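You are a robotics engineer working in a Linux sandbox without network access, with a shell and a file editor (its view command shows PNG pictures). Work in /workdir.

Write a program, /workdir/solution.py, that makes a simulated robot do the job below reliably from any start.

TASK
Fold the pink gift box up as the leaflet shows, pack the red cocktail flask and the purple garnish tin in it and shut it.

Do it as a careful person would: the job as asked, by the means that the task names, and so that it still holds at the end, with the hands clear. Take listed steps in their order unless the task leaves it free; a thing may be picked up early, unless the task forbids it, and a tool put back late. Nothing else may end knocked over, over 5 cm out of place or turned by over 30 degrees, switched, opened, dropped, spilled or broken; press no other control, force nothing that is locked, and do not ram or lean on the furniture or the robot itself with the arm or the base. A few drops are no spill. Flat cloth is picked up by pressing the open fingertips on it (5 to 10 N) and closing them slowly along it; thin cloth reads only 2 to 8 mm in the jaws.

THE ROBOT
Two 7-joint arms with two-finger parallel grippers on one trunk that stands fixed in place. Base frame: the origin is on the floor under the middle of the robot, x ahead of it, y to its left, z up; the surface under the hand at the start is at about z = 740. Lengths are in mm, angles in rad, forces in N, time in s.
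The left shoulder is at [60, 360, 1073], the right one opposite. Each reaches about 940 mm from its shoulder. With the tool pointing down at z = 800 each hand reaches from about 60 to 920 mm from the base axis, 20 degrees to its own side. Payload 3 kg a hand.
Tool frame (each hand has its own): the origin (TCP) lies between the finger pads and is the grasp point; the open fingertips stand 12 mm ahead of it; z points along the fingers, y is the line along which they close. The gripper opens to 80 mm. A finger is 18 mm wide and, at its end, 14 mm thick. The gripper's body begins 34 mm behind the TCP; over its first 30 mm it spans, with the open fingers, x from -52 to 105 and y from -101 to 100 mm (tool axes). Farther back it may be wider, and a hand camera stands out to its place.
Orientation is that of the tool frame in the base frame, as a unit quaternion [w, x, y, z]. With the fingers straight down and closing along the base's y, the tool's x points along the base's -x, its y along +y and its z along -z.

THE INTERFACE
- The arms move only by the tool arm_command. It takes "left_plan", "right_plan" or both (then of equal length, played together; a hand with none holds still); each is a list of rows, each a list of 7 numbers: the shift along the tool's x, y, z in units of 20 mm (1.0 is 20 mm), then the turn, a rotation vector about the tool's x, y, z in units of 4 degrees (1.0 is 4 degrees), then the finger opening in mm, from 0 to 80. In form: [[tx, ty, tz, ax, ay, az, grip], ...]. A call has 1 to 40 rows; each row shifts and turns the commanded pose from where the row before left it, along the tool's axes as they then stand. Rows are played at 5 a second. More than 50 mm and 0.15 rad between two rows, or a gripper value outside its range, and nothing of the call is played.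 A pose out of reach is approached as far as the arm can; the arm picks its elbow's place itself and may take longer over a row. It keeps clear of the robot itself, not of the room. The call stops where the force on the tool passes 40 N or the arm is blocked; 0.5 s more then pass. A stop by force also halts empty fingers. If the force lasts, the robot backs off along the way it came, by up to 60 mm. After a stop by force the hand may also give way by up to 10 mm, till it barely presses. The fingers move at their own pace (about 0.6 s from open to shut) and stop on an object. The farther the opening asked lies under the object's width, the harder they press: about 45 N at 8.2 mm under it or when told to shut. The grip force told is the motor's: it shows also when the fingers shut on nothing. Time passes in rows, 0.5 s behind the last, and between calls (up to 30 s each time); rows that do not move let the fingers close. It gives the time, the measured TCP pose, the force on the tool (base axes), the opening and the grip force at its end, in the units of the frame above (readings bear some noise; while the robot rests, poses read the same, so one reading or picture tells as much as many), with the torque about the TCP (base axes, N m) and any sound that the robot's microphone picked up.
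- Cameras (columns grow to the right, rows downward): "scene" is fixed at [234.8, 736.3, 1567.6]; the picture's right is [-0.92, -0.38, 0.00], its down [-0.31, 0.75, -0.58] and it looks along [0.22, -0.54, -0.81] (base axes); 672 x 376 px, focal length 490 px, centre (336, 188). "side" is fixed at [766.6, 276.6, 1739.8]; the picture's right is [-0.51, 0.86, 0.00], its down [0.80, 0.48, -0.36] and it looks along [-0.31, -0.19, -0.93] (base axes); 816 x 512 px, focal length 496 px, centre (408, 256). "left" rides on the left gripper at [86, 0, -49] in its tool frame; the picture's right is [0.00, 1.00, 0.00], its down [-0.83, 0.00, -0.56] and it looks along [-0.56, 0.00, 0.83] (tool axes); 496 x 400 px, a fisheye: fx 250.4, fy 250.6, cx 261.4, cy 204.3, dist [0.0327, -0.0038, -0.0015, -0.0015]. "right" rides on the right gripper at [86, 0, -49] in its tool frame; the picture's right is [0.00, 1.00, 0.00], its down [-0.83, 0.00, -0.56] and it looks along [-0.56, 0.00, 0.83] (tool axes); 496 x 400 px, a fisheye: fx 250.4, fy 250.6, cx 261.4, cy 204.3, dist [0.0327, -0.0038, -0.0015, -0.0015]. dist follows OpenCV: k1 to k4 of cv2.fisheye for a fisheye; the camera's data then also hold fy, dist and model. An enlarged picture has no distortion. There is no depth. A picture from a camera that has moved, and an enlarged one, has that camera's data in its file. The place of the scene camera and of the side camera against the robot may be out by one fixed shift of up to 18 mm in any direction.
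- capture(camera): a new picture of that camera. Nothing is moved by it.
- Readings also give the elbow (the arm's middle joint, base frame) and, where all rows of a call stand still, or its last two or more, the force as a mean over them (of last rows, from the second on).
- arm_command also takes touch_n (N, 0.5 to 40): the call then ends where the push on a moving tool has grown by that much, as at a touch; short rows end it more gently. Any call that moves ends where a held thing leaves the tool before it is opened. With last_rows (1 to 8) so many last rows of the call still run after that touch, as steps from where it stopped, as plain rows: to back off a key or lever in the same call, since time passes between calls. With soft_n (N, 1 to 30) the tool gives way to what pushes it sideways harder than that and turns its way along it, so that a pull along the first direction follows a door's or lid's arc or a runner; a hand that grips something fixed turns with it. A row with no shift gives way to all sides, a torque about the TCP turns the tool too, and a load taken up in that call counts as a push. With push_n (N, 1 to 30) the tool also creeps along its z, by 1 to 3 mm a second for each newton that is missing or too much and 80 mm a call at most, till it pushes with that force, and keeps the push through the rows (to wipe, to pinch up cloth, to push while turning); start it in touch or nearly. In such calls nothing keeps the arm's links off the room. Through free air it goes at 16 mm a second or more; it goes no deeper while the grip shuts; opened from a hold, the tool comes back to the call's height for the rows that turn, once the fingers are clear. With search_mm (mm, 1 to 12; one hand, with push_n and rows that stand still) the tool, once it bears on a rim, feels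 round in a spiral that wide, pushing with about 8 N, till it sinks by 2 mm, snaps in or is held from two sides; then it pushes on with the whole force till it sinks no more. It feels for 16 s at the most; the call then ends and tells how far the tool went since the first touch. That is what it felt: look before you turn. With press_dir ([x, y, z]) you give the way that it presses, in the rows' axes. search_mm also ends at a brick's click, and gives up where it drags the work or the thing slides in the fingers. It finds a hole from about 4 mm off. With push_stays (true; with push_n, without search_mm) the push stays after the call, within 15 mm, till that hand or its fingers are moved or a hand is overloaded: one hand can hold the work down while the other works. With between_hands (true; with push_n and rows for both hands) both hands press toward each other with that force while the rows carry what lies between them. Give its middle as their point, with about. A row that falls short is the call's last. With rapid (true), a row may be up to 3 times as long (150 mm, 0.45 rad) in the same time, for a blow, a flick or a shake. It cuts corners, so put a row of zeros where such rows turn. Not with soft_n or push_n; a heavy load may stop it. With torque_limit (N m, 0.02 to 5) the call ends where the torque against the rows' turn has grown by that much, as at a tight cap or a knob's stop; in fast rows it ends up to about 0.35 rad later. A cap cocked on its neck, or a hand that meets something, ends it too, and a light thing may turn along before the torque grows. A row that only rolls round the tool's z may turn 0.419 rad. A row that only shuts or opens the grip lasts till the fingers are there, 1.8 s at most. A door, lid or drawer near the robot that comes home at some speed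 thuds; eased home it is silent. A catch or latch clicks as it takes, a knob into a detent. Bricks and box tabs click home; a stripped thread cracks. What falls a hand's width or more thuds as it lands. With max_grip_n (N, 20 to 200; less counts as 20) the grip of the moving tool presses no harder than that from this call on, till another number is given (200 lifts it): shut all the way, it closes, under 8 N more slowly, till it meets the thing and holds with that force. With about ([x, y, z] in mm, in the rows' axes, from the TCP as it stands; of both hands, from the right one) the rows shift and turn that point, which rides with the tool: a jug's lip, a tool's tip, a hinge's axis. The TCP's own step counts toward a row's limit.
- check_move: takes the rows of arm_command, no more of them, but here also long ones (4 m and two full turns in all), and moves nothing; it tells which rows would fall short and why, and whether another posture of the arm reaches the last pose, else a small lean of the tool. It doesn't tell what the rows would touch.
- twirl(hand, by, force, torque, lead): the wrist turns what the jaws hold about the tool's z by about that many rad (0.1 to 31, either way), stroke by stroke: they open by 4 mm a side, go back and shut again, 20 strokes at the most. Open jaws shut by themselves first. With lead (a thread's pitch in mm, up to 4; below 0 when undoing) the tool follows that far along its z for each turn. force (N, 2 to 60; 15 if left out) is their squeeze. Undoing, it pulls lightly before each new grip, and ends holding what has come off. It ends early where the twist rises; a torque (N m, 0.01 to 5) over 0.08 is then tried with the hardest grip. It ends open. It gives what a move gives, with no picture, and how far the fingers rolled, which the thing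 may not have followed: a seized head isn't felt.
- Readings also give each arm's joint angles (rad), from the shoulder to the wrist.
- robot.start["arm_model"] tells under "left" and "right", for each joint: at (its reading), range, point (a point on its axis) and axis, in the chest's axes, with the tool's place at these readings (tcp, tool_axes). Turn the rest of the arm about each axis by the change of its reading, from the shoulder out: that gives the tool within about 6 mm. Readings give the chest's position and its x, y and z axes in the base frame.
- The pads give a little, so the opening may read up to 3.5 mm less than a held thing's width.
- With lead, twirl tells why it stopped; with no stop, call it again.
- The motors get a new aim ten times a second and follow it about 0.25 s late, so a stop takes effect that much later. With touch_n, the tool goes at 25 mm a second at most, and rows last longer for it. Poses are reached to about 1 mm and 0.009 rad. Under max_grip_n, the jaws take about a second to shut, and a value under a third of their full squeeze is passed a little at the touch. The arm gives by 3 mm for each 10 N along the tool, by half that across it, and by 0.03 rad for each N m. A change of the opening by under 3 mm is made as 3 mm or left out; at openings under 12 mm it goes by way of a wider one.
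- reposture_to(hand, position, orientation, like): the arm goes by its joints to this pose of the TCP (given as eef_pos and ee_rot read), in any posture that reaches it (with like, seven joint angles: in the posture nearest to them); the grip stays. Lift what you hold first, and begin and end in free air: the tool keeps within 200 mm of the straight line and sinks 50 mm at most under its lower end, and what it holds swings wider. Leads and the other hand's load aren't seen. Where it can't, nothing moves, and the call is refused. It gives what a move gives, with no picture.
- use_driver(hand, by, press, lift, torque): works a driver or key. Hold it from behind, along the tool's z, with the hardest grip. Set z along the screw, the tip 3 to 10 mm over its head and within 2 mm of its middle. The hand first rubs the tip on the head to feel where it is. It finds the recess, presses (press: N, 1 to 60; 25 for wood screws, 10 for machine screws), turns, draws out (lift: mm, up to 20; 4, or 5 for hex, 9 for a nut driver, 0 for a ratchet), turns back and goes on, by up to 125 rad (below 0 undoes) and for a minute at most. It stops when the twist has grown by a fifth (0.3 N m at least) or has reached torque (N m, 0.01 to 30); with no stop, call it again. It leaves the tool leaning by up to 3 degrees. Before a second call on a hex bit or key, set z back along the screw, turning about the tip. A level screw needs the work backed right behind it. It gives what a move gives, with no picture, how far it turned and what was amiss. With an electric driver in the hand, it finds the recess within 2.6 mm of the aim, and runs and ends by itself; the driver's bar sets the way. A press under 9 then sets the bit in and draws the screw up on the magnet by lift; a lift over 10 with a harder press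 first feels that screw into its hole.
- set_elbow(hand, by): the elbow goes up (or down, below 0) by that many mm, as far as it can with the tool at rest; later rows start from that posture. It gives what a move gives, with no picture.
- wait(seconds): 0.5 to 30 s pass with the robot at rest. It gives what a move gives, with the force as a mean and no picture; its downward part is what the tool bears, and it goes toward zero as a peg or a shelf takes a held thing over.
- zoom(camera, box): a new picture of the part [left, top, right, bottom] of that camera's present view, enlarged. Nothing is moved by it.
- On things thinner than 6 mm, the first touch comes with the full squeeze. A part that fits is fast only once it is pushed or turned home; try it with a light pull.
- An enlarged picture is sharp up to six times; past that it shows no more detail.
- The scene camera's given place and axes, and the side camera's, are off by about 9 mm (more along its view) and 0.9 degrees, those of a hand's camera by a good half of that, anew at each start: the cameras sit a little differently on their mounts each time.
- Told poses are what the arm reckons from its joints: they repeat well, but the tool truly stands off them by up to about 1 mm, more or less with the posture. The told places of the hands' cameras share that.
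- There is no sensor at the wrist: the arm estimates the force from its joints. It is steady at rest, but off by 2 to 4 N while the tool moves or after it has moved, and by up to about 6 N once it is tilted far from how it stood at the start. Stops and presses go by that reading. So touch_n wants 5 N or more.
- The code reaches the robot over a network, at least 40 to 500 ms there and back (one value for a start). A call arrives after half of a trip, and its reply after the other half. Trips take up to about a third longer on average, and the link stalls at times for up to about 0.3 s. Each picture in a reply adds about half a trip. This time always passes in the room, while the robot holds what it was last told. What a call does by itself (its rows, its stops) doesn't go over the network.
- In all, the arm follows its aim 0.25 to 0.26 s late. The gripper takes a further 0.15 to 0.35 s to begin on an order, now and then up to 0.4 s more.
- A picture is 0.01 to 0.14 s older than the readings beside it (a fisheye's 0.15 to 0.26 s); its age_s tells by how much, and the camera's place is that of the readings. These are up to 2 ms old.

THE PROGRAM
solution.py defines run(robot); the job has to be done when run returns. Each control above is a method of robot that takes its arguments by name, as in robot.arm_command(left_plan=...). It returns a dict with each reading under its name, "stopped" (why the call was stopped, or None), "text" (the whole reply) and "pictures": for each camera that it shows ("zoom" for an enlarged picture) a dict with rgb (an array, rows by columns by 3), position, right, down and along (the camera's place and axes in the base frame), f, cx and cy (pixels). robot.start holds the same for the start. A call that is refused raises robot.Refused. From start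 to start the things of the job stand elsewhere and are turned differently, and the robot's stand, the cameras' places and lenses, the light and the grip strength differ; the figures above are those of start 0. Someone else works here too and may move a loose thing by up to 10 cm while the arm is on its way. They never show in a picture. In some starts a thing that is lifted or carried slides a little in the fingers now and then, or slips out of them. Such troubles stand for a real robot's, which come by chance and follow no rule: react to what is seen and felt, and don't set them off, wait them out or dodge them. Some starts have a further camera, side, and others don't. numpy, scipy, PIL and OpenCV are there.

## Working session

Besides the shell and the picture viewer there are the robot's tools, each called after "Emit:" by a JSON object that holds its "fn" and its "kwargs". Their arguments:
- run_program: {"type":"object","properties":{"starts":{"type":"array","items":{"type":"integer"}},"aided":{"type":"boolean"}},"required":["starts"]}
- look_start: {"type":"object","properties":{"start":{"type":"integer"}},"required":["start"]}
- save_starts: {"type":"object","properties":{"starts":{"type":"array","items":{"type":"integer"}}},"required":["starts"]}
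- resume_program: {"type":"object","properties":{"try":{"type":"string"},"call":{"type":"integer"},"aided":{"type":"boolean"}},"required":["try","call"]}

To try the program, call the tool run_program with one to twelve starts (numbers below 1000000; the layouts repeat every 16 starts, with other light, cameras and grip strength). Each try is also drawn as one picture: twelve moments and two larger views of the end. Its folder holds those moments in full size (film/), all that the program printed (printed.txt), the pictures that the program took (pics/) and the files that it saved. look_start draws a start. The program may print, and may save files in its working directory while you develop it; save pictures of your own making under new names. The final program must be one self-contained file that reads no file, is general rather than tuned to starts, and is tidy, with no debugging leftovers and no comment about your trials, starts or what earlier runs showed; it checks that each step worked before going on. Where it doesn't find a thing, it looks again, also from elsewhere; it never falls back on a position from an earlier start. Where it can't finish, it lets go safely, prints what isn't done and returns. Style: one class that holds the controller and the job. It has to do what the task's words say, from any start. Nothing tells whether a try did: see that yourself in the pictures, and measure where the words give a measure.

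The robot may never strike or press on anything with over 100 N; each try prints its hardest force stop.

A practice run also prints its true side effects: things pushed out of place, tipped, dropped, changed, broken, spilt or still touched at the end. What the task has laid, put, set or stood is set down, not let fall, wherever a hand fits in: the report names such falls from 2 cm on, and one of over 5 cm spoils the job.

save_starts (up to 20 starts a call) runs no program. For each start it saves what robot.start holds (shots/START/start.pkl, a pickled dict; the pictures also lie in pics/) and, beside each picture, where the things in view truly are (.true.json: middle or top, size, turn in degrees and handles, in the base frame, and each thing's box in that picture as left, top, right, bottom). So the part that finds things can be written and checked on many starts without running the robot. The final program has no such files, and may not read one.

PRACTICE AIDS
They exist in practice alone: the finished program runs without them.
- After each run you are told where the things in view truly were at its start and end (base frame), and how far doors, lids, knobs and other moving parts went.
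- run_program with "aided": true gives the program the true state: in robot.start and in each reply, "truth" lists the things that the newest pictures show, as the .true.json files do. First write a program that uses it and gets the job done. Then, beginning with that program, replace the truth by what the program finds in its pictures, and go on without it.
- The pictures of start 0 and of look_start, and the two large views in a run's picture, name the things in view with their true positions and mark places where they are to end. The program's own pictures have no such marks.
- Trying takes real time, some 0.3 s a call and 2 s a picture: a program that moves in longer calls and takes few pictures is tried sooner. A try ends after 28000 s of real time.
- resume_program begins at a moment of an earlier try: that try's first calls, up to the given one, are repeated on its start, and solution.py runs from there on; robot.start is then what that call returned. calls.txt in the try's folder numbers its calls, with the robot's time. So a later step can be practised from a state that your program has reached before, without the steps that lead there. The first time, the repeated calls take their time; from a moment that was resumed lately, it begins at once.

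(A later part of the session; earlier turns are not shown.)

```bash
cd /workdir; for f in p6 p7 p8 e12 e13 e15 e16 e17 e18 e19 e20 e21; do echo "#### $f"; cat dev/$f.py; done; cat dev/mk.sh dev/last.sh
```

```text
#### p6
def fr(d): return ' '.join(f"{k}={d.T[n]['now']:.0f}" for k,n in (('fw','front wall'),('wt','wall top'),('iw','inner wall'),('ls','left side'),('rs','right side'),('lfe','left front ear'),('rfe','right front ear')))+' '+boxs(d)
def fpose(d,u,z,lean,y,v=0):
    # fingers close along u; the point y (toward +u) of the fingertips' plane at (u,v,z)
    R=tool(d,(0,0,0),90,lean)[1]; return tool(d,(u,v,z),90,lean,0,(0,y*np.sign(R[:,1]@d.B[:,0]),12))
def lift_strip(d,h='left',g='right',pitch=14):
    fitbox(d); p0,R0=d.cmd[g]; p,R=p0+UP*4,R0; A=d.W(-79,0,0)
    def pit(a): Q=rax(d.B[:,1],-a); return A+Q@(p-A),Q@R
    travel(d,h,fpose(d,225,20,42,40),80)
    d.mv(g,[pit(a) for a in np.linspace(0,pitch,5)],still=1); print('pitched',fr(d),d.T['inner wall']['centre'],d.B.T@d.force(g))
    d.mv(h,[fpose(d,160,20,42,40)],step=15,still=1)
    d.mv(g,[pit(a) for a in np.linspace(pitch,0,5)]+[(p0,R0)],still=1); print('down',fr(d),d.B.T@d.force(g))
    way=[fpose(d,81.5+r*np.cos(np.radians(a)),1.5+r*np.sin(np.radians(a)),l,40) for a,r,l in ((25,80,42),(37,78,40),(50,76,34),(62,74,26),(75,72,16),(88,72,8),(94,72,6))]
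    d.mv(h,way,still=1); print('up',fr(d),d.B.T@d.force(h)); wait(d,5)
    d.mv(h,[fpose(d,100,76,6,40),fpose(d,150,85,10,40),fpose(d,190,130,20,40)]); print('rest',fr(d))
def roll(d,h='left',rho=33):
    fitbox(d)
    def at(f,lean,w=None,gap=0):
        t,l=np.radians([f,lean]); H=np.array([81.5-6.8*np.sin(t/2),54.5+6.8*np.cos(t/2)]); n=np.array([np.cos(t),np.sin(t)]); e=np.array([-np.sin(t),np.cos(t)]); k=np.array([np.cos(l),-np.sin(l)])
        P=H+e*rho+n*(1.4+7.15*abs(n@k))+7.15*k
        w=w or (np.array([83+gap,55])-P)@k
        return (*fpose(d,*P,lean,-w/2),float(w))
    w=55; travel(d,h,fpose(d,178,60,20,-w/2-14.3),w)
    d.mv(h,[fpose(d,u,z,20,-w/2-14.3) for u,z in ((150,66),(120,80),(95,90))]+[at(0,20,w)],step=12,still=1); print(0,fr(d))
    for f,lean,ww,gap in ((30,20,w,0),(60,20,w,0),(80,20,w,0),(100,20,w,0),(115,18,None,4),(130,14,None,1),(145,9,None,0),(160,4,None,0),(172,0,None,0)):
        q=at(f,lean,ww,gap); d.mv(h,[q],step=6,still=3); print(f,round(q[2]),fr(d),d.B.T@d.force(h),d.last[h+'_gripper_width'],d.last[h+'_finger_force'])
    d.mv(h,[(*fpose(d,78.1,18,0,0),0)],step=6,still=3); print('shut',fr(d),d.B.T@d.force(h),d.last[h+'_gripper_width'],d.last[h+'_finger_force'])
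    shut(d,h,40); print('open',fr(d))
def trymv(d,h,way,**k):
    for i in range(4):
        try: return d.mv(h,way,**k)
        except Fail as e:
            if 'left the tool' not in str(e): raise
            way=way[-1:]
def roll(d,h='left'):
    fitbox(d)
    def at(f,lean,w=None,gap=0,rho=28):
        t,l=np.radians([f,lean]); b=np.radians(min(92,.72*f)); H=np.array([81.5-6.8*np.sin(b),54.5+6.8*np.cos(b)]); n=np.array([np.cos(t),np.sin(t)]); e=np.array([-np.sin(t),np.cos(t)]); k=np.array([np.cos(l),-np.sin(l)])
        P=H+e*rho+n*(1.4+14.3*max(0,n@k))
        w=w or (np.array([83+gap,55])-P)@k
        return (*fpose(d,*P,lean,-w/2),float(w))
    w=55; travel(d,h,fpose(d,178,60,20,-w/2-14.3),w)
    d.mv(h,[fpose(d,u,z,20,-w/2-14.3) for u,z in ((150,66),(120,80),(95,90))]+[at(f,20,w,rho=r) for f,r in ((0,36),(20,32),(40,30),(60,28),(80,28),(100,32))],step=12,still=1); print(0,fr(d))
    for f,lean,gap,rho in ((115,16,3,38),(130,12,1,41),(145,7,0,42),(155,3,0,42),(163,0,0,42),(171,0,0,42)):
        q=at(f,lean,None,gap,rho); trymv(d,h,[q],step=6,still=3); print(f,round(q[2]),fr(d),d.B.T@d.force(h),d.last[h+'_gripper_width'],d.last[h+'_finger_force'])
    trymv(d,h,[(*fpose(d,78.1,14.5,0,0),0)],step=6,still=3); print('shut',fr(d),d.B.T@d.force(h),d.last[h+'_gripper_width'],d.last[h+'_finger_force'])
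    shut(d,h,40); print('open',fr(d))
def roll(d,h='left'):
    fitbox(d)
    def at(b,i,rho,lean,w=None,gap=0):
        t,l,b=np.radians([b+i,lean,b]); H=np.array([81.5-6.8*np.sin(b),54.5+6.8*np.cos(b)]); n=np.array([np.cos(t),np.sin(t)]); e=np.array([-np.sin(t),np.cos(t)]); k=np.array([np.cos(l),-np.sin(l)])
        P=H+e*rho+n*1.4+(14.3*k if n@k>.1 else 0)
        w=w or (np.array([83+gap,55])-P)@k
        return (*fpose(d,*P,lean,-w/2),float(w))
    w=55; travel(d,h,fpose(d,178,60,20,-w/2-14.3),w)
    d.mv(h,[fpose(d,u,z,20,-w/2-14.3) for u,z in ((150,66),(120,74),(95,75))]+[at(0,0,14,20,w)],step=12)
    d.mv(h,[at(b,i,r,20,w) for b,i,r in ((15,8,14),(30,10,15),(45,10,19))],step=3,still=1); print(0,fr(d),d.B.T@d.force(h))
    d.mv(h,[at(b,i,r,20,w) for b,i,r in ((58,12,28),(72,12,26),(85,15,32))],step=5,still=1); print(1,fr(d),d.B.T@d.force(h))
    for b,i,rho,lean,gap in ((92,23,38,16,3),(92,38,41,12,1),(92,53,42,7,0),(92,63,42,3,0),(92,71,42,0,0),(90,81,42,0,0)):
        q=at(b,i,rho,lean,None,gap); trymv(d,h,[q],step=6,still=3); print(b+i,round(q[2]),fr(d),d.B.T@d.force(h),d.last[h+'_gripper_width'],d.last[h+'_finger_force'])
    trymv(d,h,[(*fpose(d,78.1,14.5,0,0),0)],step=6,still=3); print('shut',fr(d),d.B.T@d.force(h),d.last[h+'_gripper_width'],d.last[h+'_finger_force'])
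    shut(d,h,40); print('open',fr(d))
#### p7
def prise(d,h,name,H,n,L,az,top,dwell,over=5.5,w=24,lift=7,sw=3.,first=1,slide=0,w2=None):
    fitbox(d); H=np.array([*H,0.]); N=np.array([*n,0.]); E=np.cross(N,UP)*first; R0=tool(d,H,az)[1]
    sx=-np.sign(R0[:,0]@d.B@N); sy=np.sign(R0[:,1]@d.B@E); s=w/2+7
    def at(which,r,z,roll,yaw):
        R=rax(d.B@np.cross(E,-N),yaw)@rax(d.B@np.cross(E,UP),roll)@R0
        return d.W(*(H+N*r+UP*z+E*s*which))-R@np.array([8.8*sx,s*sy*which,12]),R
    def where(which):
        p,R=d.pose(h); q=d.L(p+R@np.array([8.8*sx,s*sy*which,12]))-H; return np.array([q@N,q[2]])
    travel(d,h,at(1,L+4,6,-1,sw),w); sync(d,h)
    d.mv(h,[at(1,L+4,-1.5,-1,sw)],step=1.3); z0=where(1)[1]; F=d.B.T@d.force(h)
    d.mv(h,[at(1,L+4,z0+.3,-1,sw)]+[at(1,r,z0+.3,-1,sw) for r in np.arange(L+3,L-over-.1,-1)]); print(name,'table',round(z0,1),F,'edge',where(1),d.B.T@d.force(h))
    roll=np.degrees(np.arcsin((lift-1)/(2*s))); r1=np.sqrt(L*L-lift*lift)-over
    way=[at(1,L-over,z0+lift/2,roll/2-.5,sw),at(1,r1,z0+lift,roll,sw),at(1,r1,z0+lift,roll,0),at(-1,r1,z0+1.5,roll,-sw)]
    zt=.62*L; gap=lift-1
    for a in (17,25,33,41,49):
        t=np.radians(a); way.append(at(-1,(L-over)*np.cos(t),min(zt,L*np.sin(t)-gap),roll*(49-a)/40,-sw*(49-a)/40))
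    d.mv(h,way); print('   ',d.T[name]['now'],where(-1),d.B.T@d.force(h),d.T['pink gift box']['centre'])
    if d.T[name]['now']<20: raise Fail('prise')
    w2=w2 or w
    def over_(a,r=L-10):
        t=np.radians(a); k=np.clip((a-55)/40,0,1); ww=w+(w2-w)*k
        p,R=at(-1,r*np.cos(t)+1.4*np.sin(t),1.5+r*np.sin(t)-1.4*np.cos(t),0,0) if a>=90 else at(-1,L*np.cos(t)+1.4,zt+(a-49)/41*(r+1.5-zt),0,0)
        return p+d.B@E*(slide*k+(ww-w)/2),R,float(ww)
    d.mv(h,[over_(a) for a in np.linspace(56,top,int((top-56)/6)+1)],step=12,still=1); a=d.T[name]['now']; F=d.B.T@d.force(h); wait(d,dwell)
    p,R,_=over_(max(90,.5*top)); back=d.B@N*(8+L*max(0,np.cos(np.radians(.52*top))))
    d.mv(h,[over_(a) for a in np.arange(top,95,-15)]+[(p+back,R),(p+back+UP*60,R)],step=14); print('   top',top,'got',a,F,'rest',d.T[name]['now'],boxs(d))
def hold(d,h,P,az,lu=0,N=25,w=80):
    travel(d,h,low(d,(*P,8),az,lu),w); zero=d.force(h)
    d.mv(h,[low(d,(*P,2.5),az,lu)],step=1.4)
    press(d,h,N,zero)
#### p8
def bk(d): return ' '.join(f"{k}={d.T[n]['now']:.0f}" for k,n in (('bw','back wall'),('lid','lid'),('flap','lid flap'),('lw','left lid wing'),('rw','right lid wing'),('lbe','left back ear'),('rbe','right back ear')))+' '+boxs(d)
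def raise_back(d,h='right',dwell=6):
    fitbox(d); lean=-30
    def at(a,gap=0,drop=15):
        t=np.radians(a); C=np.array([-81.5-207.4*np.cos(t),1.5+207.4*np.sin(t)]); l=np.radians(-lean)
        up=np.array([-np.sin(l),np.cos(l)]); n=np.array([np.cos(l),np.sin(l)])
        P=C-up*drop-n*gap
        return tool(d,(P[0],0,P[1]),0,lean,0,(8.8,0,12))
    p,R=at(0,16,-22); travel(d,h,(p-d.B[:,0]*22,R),30)
    for a,gap,drop in ((0,6,-18),(6,4,-14),(15,2,0),(30,0,12),(50,0,15),(70,0,15),(85,0,15),(93,0,15)):
        d.mv(h,[at(a,gap,drop)],step=12,still=1); print(a,bk(d),d.B.T@d.force(h))
    wait(d,dwell)
    d.mv(h,[at(a) for a in (80,65,50,40)],step=20,still=1); print('rest',bk(d))
    p,R=d.cmd[h]; d.mv(h,[(p-d.B[:,0]*30+UP*80,R)])
def pack(d,name,at,az,h='right'):
    t=d.T[name]; c=np.array(t['centre'],float); yaw=t['yaw'] if 'flask' in name else 90
    yaw=(yaw%180); R=rz(yaw-90)@DOWN; p=np.array([c[0],c[1],740+8.7+12])
    travel(d,h,(p+UP*40,R),76,z=220); z0=d.force(h); d.mv(h,[(p,R)],step=15,still=1); w=shut(d,h,40)
    d.mv(h,[(p+UP*60,R)],still=2); print(name,'w',w,d.last[h+'_gripper_width'],d.last[h+'_finger_force'],d.force(h)-z0,d.T[name]['centre'],d.T[name]['tilt'])
    fitbox(d); g=tool(d,(*at,11.5),az)
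    travel(d,h,(g[0]+UP*70,g[1]),z=230); d.mv(h,[(g[0]+UP*5,g[1])],step=15,still=1); z0=d.force(h)
    for dz in (2,0,-1): d.mv(h,[(g[0]+UP*dz,g[1])],step=1.5,still=1); print(dz,d.force(h)-z0,d.T[name]['centre'])
    shut(d,h,59); d.mv(h,[(g[0]+UP*70,g[1])],step=15); d.cap(h); print(d.L(d.T[name]['centre']),d.T[name]['yaw'],d.T[name]['tilt'],bk(d))

def lidpose(d,b,ur=None,lam=25,s=138):
    t,l=np.radians([b,lam]); k=np.array([np.cos(l),np.sin(l)]); n=np.array([-np.sin(t),np.cos(t)]); C=np.array([-81.,54.5])+1.4*n
    if ur is None: P=C+s*np.array([np.cos(t),np.sin(t)])-94.3*k
    else: P=np.array([ur,C[1]+max(-((ur-C[0]+m*k[0])*n[0])/n[1]-m*k[1] for m in (80,94.3))])
    return fpose(d,*P,-lam,-40)
def close(d,h='right',g='left'):
    clamp(d,g,50,0,20); fitbox(d)
    def back(a,gap=0):
        t=np.radians(a); P=np.array([-81.5-207.4*np.cos(t),1.5+207.4*np.sin(t)])-15*np.array([-.24,.97])-(gap+0)*np.array([.97,.24])
        return fpose(d,*P,-25,54.3)
    a0=d.T['back wall']['now']; p,R=back(a0-8); travel(d,h,(p-d.B[:,0]*15,R),80,z=280)
    d.mv(h,[back(a) for a in np.linspace(a0-8,78,5)]+[lidpose(d,90)],step=15,still=1); print('up',bk(d),d.B.T@d.force(h))
    for b in (80,68): d.mv(h,[lidpose(d,b)],step=10,still=1); print(b,bk(d),d.B.T@d.force(h),d.B.T@d.force(g))
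    p,R=d.pose(g); d.mv(g,[(p,d.cmd[g][1])]); shut(d,g,30); p,R=d.cmd[g]; d.mv(g,[(p-R[:,2]*35,R),tool(d,(220,20,130),0,25)]); d.grip[g]=0; d.cap(g); print('free',bk(d))
    for b in (55,50,45,38,30,24): d.mv(h,[lidpose(d,b,-89)],step=8,still=1); print(b,bk(d),d.B.T@d.force(h))
    fitbox(d)
    d.mv(h,[lidpose(d,20,-89,27.5),lidpose(d,20,-82.9,27.5)],step=4,still=1); print(20,bk(d),d.B.T@d.force(h)); d.cap(g)
def tuck(d,h='right',g='left'):
    t=np.radians(20); F=np.array([-81.5+153*np.cos(t),54.5+153*np.sin(t)])
    def at(phi,r,gap=0):
        a=np.radians(20-phi); P=F+r*np.array([np.cos(a),np.sin(a)])+(1.4+gap)*np.array([-np.sin(a),np.cos(a)])
        return tool(d,(P[0],0,P[1]),0,25,0,(-8.8,0,12))
    d.mv(g,[at(35,34,25),at(40,34,4)],step=15)
    for phi,r in ((60,36),(75,35),(88,34),(100,33)): d.mv(g,[at(phi,r)],step=5,still=1); print('flap',phi,bk(d),d.B.T@d.force(h),d.B.T@d.force(g))
    d.cap(g)
    for b,uz in ((16,(69,72)),(12,(70,68)),(9,(71,66))):
        d.go(**{h:[lidpose(d,b,-82.9,b+7.5)],g:[tool(d,(uz[0],0,uz[1]),0,25,0,(-8.8,0,12))]},step=4,turn=.03,still=1); print('lower',b,bk(d),d.B.T@d.force(h),d.B.T@d.force(g))
    d.mv(g,[tool(d,(100,0,80),0,25),tool(d,(160,0,120),0,25)],step=12); print('off',bk(d))
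    for b in (5,2,0,-1.5): d.mv(h,[lidpose(d,b,-82.9,b+7.5)],step=3,turn=.02,still=1); print('shut',b,bk(d),d.B.T@d.force(h))
    wait(d,8); p,R=d.cmd[h]; d.mv(h,[(p+UP*10-d.B[:,0]*5,R),(p+UP*100-d.B[:,0]*20,R)],step=8); d.cap(g); print('free',bk(d))
    for k in range(3): wait(d,10); print('wait',bk(d))
def lift_lid(d,h='right',top=55):
    fitbox(d); p,R=tool(d,(-222,72.3,34),0,-25,0,(0,0,0)); A=d.W(-81.5,0,1.5)
    def at(a): Q=rax(d.B[:,1],a); return A+Q@(p-A),Q@R
    travel(d,h,(p+UP*35,R),30); d.mv(h,[(p,R)],still=1); print('wing',shut(d,h))
    d.mv(h,[at(a) for a in np.linspace(0,top,10)],still=1); print('lifted',bk(d),d.B.T@d.force(h)); wait(d,2)
    d.mv(h,[at(a) for a in np.linspace(top,25,4)]); letgo(d,h,30,45,30); print('rest',bk(d))
def raise_back(d,h='right',dwell=6):
    fitbox(d); lean=-30; a0=d.T['back wall']['now']
    if a0<8: raise Fail('back')
    def at(a,gap=0,drop=15):
        t=np.radians(a); C=np.array([-81.5-207.4*np.cos(t),1.5+207.4*np.sin(t)]); l=np.radians(-lean)
        up=np.array([-np.sin(l),np.cos(l)]); n=np.array([np.cos(l),np.sin(l)])
        P=C-up*drop-n*gap
        return tool(d,(P[0],0,P[1]),0,lean,0,(8.8,0,12))
    p,R=at(a0,10,22); travel(d,h,(p-d.B[:,0]*25,R),30,z=200)
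    for a,drop in ((a0,22),(40,18),(55,15),(70,15),(85,15),(93,15)):
        d.mv(h,[at(a,0,drop)],step=12,still=1); print(a,bk(d),d.B.T@d.force(h))
    wait(d,dwell)
    d.mv(h,[at(a) for a in (80,65,50,40)],step=20,still=1); print('rest',bk(d))
    p,R=d.cmd[h]; d.mv(h,[(p-d.B[:,0]*30+UP*80,R)])
    if d.T['back wall']['now']<35: raise Fail('back')
#### e12
def s1(d):
    d.mv('left',[([450,380,1000],DOWN)])
    hold(d,'right',(-30,-52),0,-35)
    prise(d,'left','right side',(20,76.5),(0,1),53,90,(82,4))
    d.mv('left',[tool(d,(120,150,200),90)])
    leave(d,'right'); d.mv('right',[([450,-250,1000],DOWN)])
def s2(d):
    grab(d,'left',0,0)
    carry(d,'left',(550,190),90); rep(d,'carried')
    letgo(d,'left'); d.mv('left',[tool(d,(150,0,220),90)]); d.cap('left'); rep(d,'left')
def scan(d):
    for az,lu,lv,v0 in ((180,-12,0,56),(180,-5,0,56),(0,-12,0,56),(90,0,0,55),(90,-15,0,55),(90,0,6,55),(90,-15,6,55)):
        o=''
        for u0 in (0,-20,-40):
            for uw in (10,30,45):
                Rw=[tool(d,(u0,v0,120),az,lu,lv),tool(d,(u0,v0,3),az,lu,lv)]
                for v,z in ((-135,0),(-100,35),(-86,35)):
                    o+=ok(d,right=Rw,left=[d.cmd['left']]*2+[tool(d,(uw+60,-140,100),90),tool(d,(uw,-135,0),90),tool(d,(uw,v,z),90)])
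                o+=' '
            o+='| '
        print(az,lu,lv,o)
def run(robot):
    d=Dev(robot); d.cap('left'); rep(d,'start')
    try: s1(d); s2(d); scan(d)
    except Fail as e: print('FAIL',e)
#### e13
def s3(d):
    hold(d,'right',(-25,50),0,-12,w=16)
    prise(d,'left','left side',(30,-76.5),(0,-1),53,90,(85,2),w=40,first=-1)
    d.mv('left',[tool(d,(150,-60,200),90)])
    leave(d,'right'); d.mv('right',[tool(d,(-80,130,160),90)]); d.cap('right'); rep(d,'both')
def s4(d):
    t,z=grab(d,'right',-40,180)
    swing(d,'right',-40,180,t,127); rep(d,'over'); wait(d,8)
    swing(d,'right',-40,180,127,90); rep(d,'back')
    swing(d,'right',-40,180,90,90,r=45); rep(d,'down'); d.st()
    sweep(d,'left','left side',(30,-76.5),(0,-1),90,135,8)
def s5(d):
    push_ear(d,'left','left front ear',1,-1,0)
    push_ear(d,'left','right front ear',1,1,0)
def run(robot):
    d=Dev(robot); d.cap('left'); rep(d,'start')
    try: s3(d); s4(d); s5(d)
    except Fail as e: print('FAIL',e)
#### e15
def run(robot):
    d=Dev(robot); d.grip['right']=0; d.cap('left'); rep(d,'start')
    try:
        unclamp(d,'right'); d.mv('right',[tool(d,(-200,60,140),180)]); d.cap('right'); rep(d,'free')
        clamp(d,'left',50,0,20)
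        push_ear(d,'right',-1,-1); push_ear(d,'right',-1,1)
        unclamp(d,'left'); d.mv('left',[tool(d,(220,30,140),0)]); d.cap('left'); rep(d,'free')
        clamp(d,'right',-50,180,-20)
        push_ear(d,'left',1,-1); push_ear(d,'left',1,1); d.cap('left'); rep(d,'end')
    except Fail as e: print('FAIL',e)
#### e16
def run(robot):
    d=Dev(robot); d.grip['right']=0; d.cap('left'); rep(d,'start'); d.cmd['right']=(d.cmd['right'][0]-UP*3,d.cmd['right'][1])
    d.mv('right',[]) if 0 else 0
    d.cmd['right']=d.pose('right')
    try:
        lift_strip(d); roll(d); leave(d,'left',100); d.cap('left'); rep(d,'end')
    except Fail as e: print('FAIL',e)
#### e17
def run(robot):
    d=Dev(robot); d.grip['right']=0; d.cap('left'); rep(d,'start'); h='left'
    try:
        roll(d); leave(d,'left',100); d.cap('left'); rep(d,'end')
        unclamp(d,'right'); d.mv('left',[tool(d,(250,30,140),90)]); d.mv('right',[tool(d,(-30,0,130),180)]); d.cap('right'); wait(d,5); rep(d,'free')
    except Fail as e: print('FAIL',e)
#### e18
def snd(d): return [l for l in d.last['text'].split('\n') if 'sound' in l or 'click' in l]+[k for k in d.last if 'sound' in k]
def run(robot):
    d=Dev(robot); d.cap('left'); rep(d,'start'); h='left'
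    try:
        d.mv('right',[tool(d,(-200,60,140),180)])
        travel(d,h,tool(d,(76,0,64),90),0); z0=d.force(h)
        for z in (56,53,50,47,44):
            d.mv(h,[tool(d,(76,0,z),90)],step=2,still=1); print(z,fr(d),d.B.T@(d.force(h)-z0),snd(d))
        d.mv(h,[tool(d,(76,0,100),90)]); print('off',fr(d)); wait(d,5); print('off',fr(d))
        d.mv(h,[tool(d,(40,0,70),90)]); d.zoom('left',[160,150,360,350]); print(d.last['text'])
    except Fail as e: print('FAIL',e)
#### e19
def run(robot):
    d=Dev(robot); d.grip['right']=40; d.mv('left',[tool(d,(0,0,0),0)] if 0 else [(d.cmd['left'][0]+UP*60,d.cmd['left'][1])]); d.cap('right'); d.cap('scene'); rep(d,'start')
    try:
        d.mv('right',[tool(d,(-400,60,140),135)]); d.cap('right')
        hold(d,'left',(-178,50),180,35,w=0); d.cap('right')
        prise(d,'right','left lid wing',(-222,-72.3),(0,-1),44,90,158,7,first=1,slide=30,w2=80)
        d.mv('right',[tool(d,(-400,60,140),90)]); leave(d,'left',80); d.cap('right')
        hold(d,'left',(-178,-50),180,35,w=0)
        prise(d,'right','right lid wing',(-222,72.3),(0,1),44,90,158,7,first=-1,slide=30,w2=80)
        d.mv('right',[tool(d,(-400,60,140),135)]); leave(d,'left',80); d.cap('right')
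        hold(d,'left',(-178,0),180,35,w=60)
        prise(d,'right','lid flap',(-287.5,0),(-1,0),43.8,180,90,3,w=50)
        d.mv('right',[tool(d,(-380,0,140),180)]); leave(d,'left',120); d.cap('right'); rep(d,'end')
    except Fail as e: print('FAIL',e)
#### e20
def run(robot):
    d=Dev(robot); d.cap('scene'); rep(d,'start')
    try:
        clamp(d,'left',50,0,20)
        lift_lid(d); raise_back(d)
        unclamp(d,'left'); d.mv('left',[tool(d,(300,30,160),0)]); d.cap('scene'); rep(d,'free')
        pack(d,'red cocktail flask',(20,0),90)
        pack(d,'purple garnish tin',(-40,0),0)
        travel(d,'right',tool(d,(-300,0,260),90),0); d.cap('right'); d.cap('left'); rep(d,'end'); close(d); tuck(d)
    except Fail as e: print('FAIL',e)
#### e21
import pickle
def run(robot):
    d=Dev(robot); d.cap('scene'); fitbox(d); T=dict(d.T)
    ends=sorted([d.W(60,0,0),d.W(-230,0,0)],key=lambda p:-p[1]); P={}
    for h,p in zip(('left','right'),ends):
        sh=np.array([60,360 if h=='left' else -360,740.]); p=p-[30,0,0]; r=np.linalg.norm(p-sh); P[h]=sh+(p-sh)*min(1,730/r)
    try:
        for yaw,z in ((0,230),(75,150),(0,100),(-75,150)):
            d.go(**{h:[(P[h]+UP*z,rz(yaw)@DOWN)] for h in P},turn=.14,still=2)
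            for h in P: d.cap(h)
    except Fail as e: print('FAIL',e)
    pickle.dump((d.T,d.c,d.yaw),open('truth.pkl','wb')); print(d.c,d.yaw)
#!/bin/bash
cd /workdir; cat dev/lib.py "$@" > solution.py; python3 dev/mock.py 2>&1 | tail -8
#!/bin/bash
d=$(ls -d /workdir/runs/* | sort -V | tail -1); echo $d; cat $d/log.txt
```

```bash
cd /workdir; cat dev/mock.py; cat dev/t1.py; cat dev/t2.py; cat dev/t3.py; ls shots/0 shots/0/* runs/041_start16 runs/041_start16/pics runs/040_start10
```

```text
# kinematic stand-in to catch slips in solution.py before a real try
import sys,pickle,json,runpy,os,numpy as np
from scipy.spatial.transform import Rotation as Rot
s=sys.argv[1] if len(sys.argv)>1 else '5'
class R:
    class Refused(Exception): pass
    def __init__(m):
        m.start=pickle.load(open(f'/workdir/shots/{s}/start.pkl','rb')); T={}
        for k in (0,3,7,10,s):
          for c in ('left','right','scene','side'):
            for t in json.load(open(f'/workdir/shots/{k}/pics/000_{c}.true.json'))['things']: T[t['name']]=t
        m.start['truth']=list(T.values()); m.s=dict(m.start); m.s['text']=''; m.s['stopped']=None; m.n=0
    def arm_command(m,left_plan=None,right_plan=None,**k):
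        m.s=dict(m.s); m.n+=1
        for h,p in (('left',left_plan),('right',right_plan)):
            if p is None: continue
            assert 1<=len(p)<=40,len(p)
            x=np.array(m.s[h+'_eef_pos']); q=m.s[h+'_ee_rot']; M=Rot.from_quat([*q[1:],q[0]]).as_matrix()
            for r in p:
                assert np.linalg.norm(r[:3])*20<=50 and np.radians(np.linalg.norm(r[3:6])*4)<=.15 and 0<=r[6]<=80,r
                x=x+M@np.array(r[:3])*20; M=M@Rot.from_rotvec(np.radians(np.array(r[3:6])*4)).as_matrix()
            q=Rot.from_matrix(M).as_quat(); m.s[h+'_eef_pos']=list(x); m.s[h+'_ee_rot']=[q[3],*q[:3]]; m.s[h+'_gripper_width']=r[6]
        m.s['clock']+=len(left_plan or right_plan)*.2+.7
        return m.s
    def zoom(m,camera,box): return {**m.s,'pictures':{'zoom':m.start['pictures']['scene']}}
    def __getattr__(m,n): return lambda **k: m.s
os.makedirs('/tmp/mock',exist_ok=True); os.chdir('/tmp/mock'); open('log.txt','w')
r=R(); runpy.run_path('/workdir/solution.py')['run'](r); print('mock ok',r.n,round(r.s['clock']))
exec(open('/workdir/dev/vt.py').read())
for s in (16,17,19,23,24,29,30,31):
    d=f'/workdir/runs/041_start{s}'; T,c,yaw=pickle.load(open(d+'/truth.pkl','rb')); v=new(); t0=time.time()
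    fs=sorted(glob.glob(d+'/pics/*left.png')+glob.glob(d+'/pics/*right.png')); W=[view(v,f) for f in fs]
    st=v.search_table(W[:2],v.state); t1=time.time(); e0=np.array([st['x']-c[0],st['y']-c[1],(st['yaw']-yaw+180)%360-180])
    st,sig,n,sh=v.refine(W[2:],st,{'x':20,'y':20,'yaw':5,**MOUNT},(20,14,9,5,3,3)); v.state=st
    print(s,'coarse',e0,'fine',np.array([st['x']-c[0],st['y']-c[1],(st['yaw']-yaw+180)%360-180]),n,round(sh,2),'L',np.array([st['left',k] for k in range(6)]),'R',np.array([st['right',k] for k in range(6)]),f'{t1-t0:.1f} {time.time()-t1:.1f}',np.round(list(v.cast.values()),2).tolist())
    o=''
    for w in W:
        q,sig,n,sh=v.refine([w],st,{'x':5,'y':5,'yaw':2}); o+=f" {np.array([q['x']-st['x'],q['y']-st['y']])}{sh:.2f}"
    print('    ',o)
    if s==24: cv2.imwrite('/workdir/dev/a.png',np.hstack([draw(v,W[i],st) for i in (2,5)]))
exec(open('/workdir/dev/vt.py').read())
import collections
R=collections.defaultdict(list); names=list(PANELS)
for s in (16,17,19,23,24,29,30,31):
    d=f'/workdir/runs/041_start{s}'; T,c,yaw=pickle.load(open(d+'/truth.pkl','rb')); v=new()
    fs=sorted(glob.glob(d+'/pics/*left.png')+glob.glob(d+'/pics/*right.png')); W=[view(v,f) for f in fs]
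    st={**v.state,'x':c[0],'y':c[1],'yaw':yaw}
    st,sig,n,sh=v.refine(W[2:],st,{'x':.1,'y':.1,'yaw':.02,**MOUNT},(20,14,9,5,3,3)); v.state=st
    for w in W[2:]:
        i,l,f,nn,_=v.match_edges(w,st,4); P=v.outline(st,l)[i]; O=SAMPLES['out'][i]@rot(UP,yaw).T
        p=v.project(w,P); g=np.einsum('ni,ni->n',v.project(w,P+O)-p,nn); r=np.einsum('ni,ni->n',f-p,nn)/g
        face=np.einsum('ni,ni->n',O,v.camera(w)[0]-P)>0
        for k,x,fc,gg in zip(i,r,face,g):
            if abs(gg)>.7: R[names[SAMPLES['panel'][k]],tuple(np.round(SAMPLES['out'][k][:2],2)),SAMPLES['kind'][k]].append((x,fc))
for k,x in R.items():
    x=np.array(x); a,b=x[x[:,1]>0,0],x[x[:,1]==0,0]
    if len(x)>25: print(k[0],[float(q) for q in k[1]],k[2],len(x),f'{np.median(x[:,0]):.2f} | facing {np.median(a) if len(a) else 9:.2f} away {np.median(b) if len(b) else 9:.2f}')
exec(open('/workdir/dev/vt.py').read())
ims=[]
for s in range(16):
    v=new(); W=[view(v,f'/workdir/shots/{s}/pics/000_{h}.png') for h in HANDS]
    im=[v.plan_view(w,'rgb') for w in W]; y=np.arange(*AREA[1],CELL); mid=(W[0]['position'][1]+W[1]['position'][1])/2
    im=np.where((y>mid)[None,:,None],im[0],im[1])
    wood=np.maximum(*[v.plan_view(w,'wood')+v.plan_view(w,'pink') for w in W])
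    im=np.ascontiguousarray(im[:,:,::-1]).astype(np.uint8); cv2.putText(im,str(s),(2,14),0,.5,(255,255,255),1)
    ims.append(np.vstack([im[:150],cv2.cvtColor((wood[:150]*255).astype(np.uint8),cv2.COLOR_GRAY2BGR)]))
cv2.imwrite('/workdir/dev/a.png',np.vstack([np.hstack(ims[i:i+4]) for i in range(0,16,4)]))
shots/0/start.pkl

runs/040_start10:
calls.txt
film
film.png
log.txt
pics
printed.txt
solution.py

runs/041_start16:
calls.txt
film
film.png
log.txt
pics
printed.txt
solution.py
truth.pkl

runs/041_start16/pics:
000_left.json
000_left.png
000_right.json
000_right.png
000_scene.json
000_scene.png
000_side.json
000_side.png
001_scene.json
001_scene.png
003_left.json
003_left.png
004_right.json
004_right.png
007_left.json
007_left.png
008_right.json
008_right.png
010_left.json
010_left.png
011_right.json
011_right.png
014_left.json
014_left.png
015_right.json
015_right.png

shots/0:
pics
start.pkl

shots/0/pics:
000_left.json
000_left.png
000_left.true.json
000_right.json
000_right.png
000_right.true.json
000_scene.json
000_scene.png
000_scene.true.json
000_side.json
000_side.png
000_side.true.json
```

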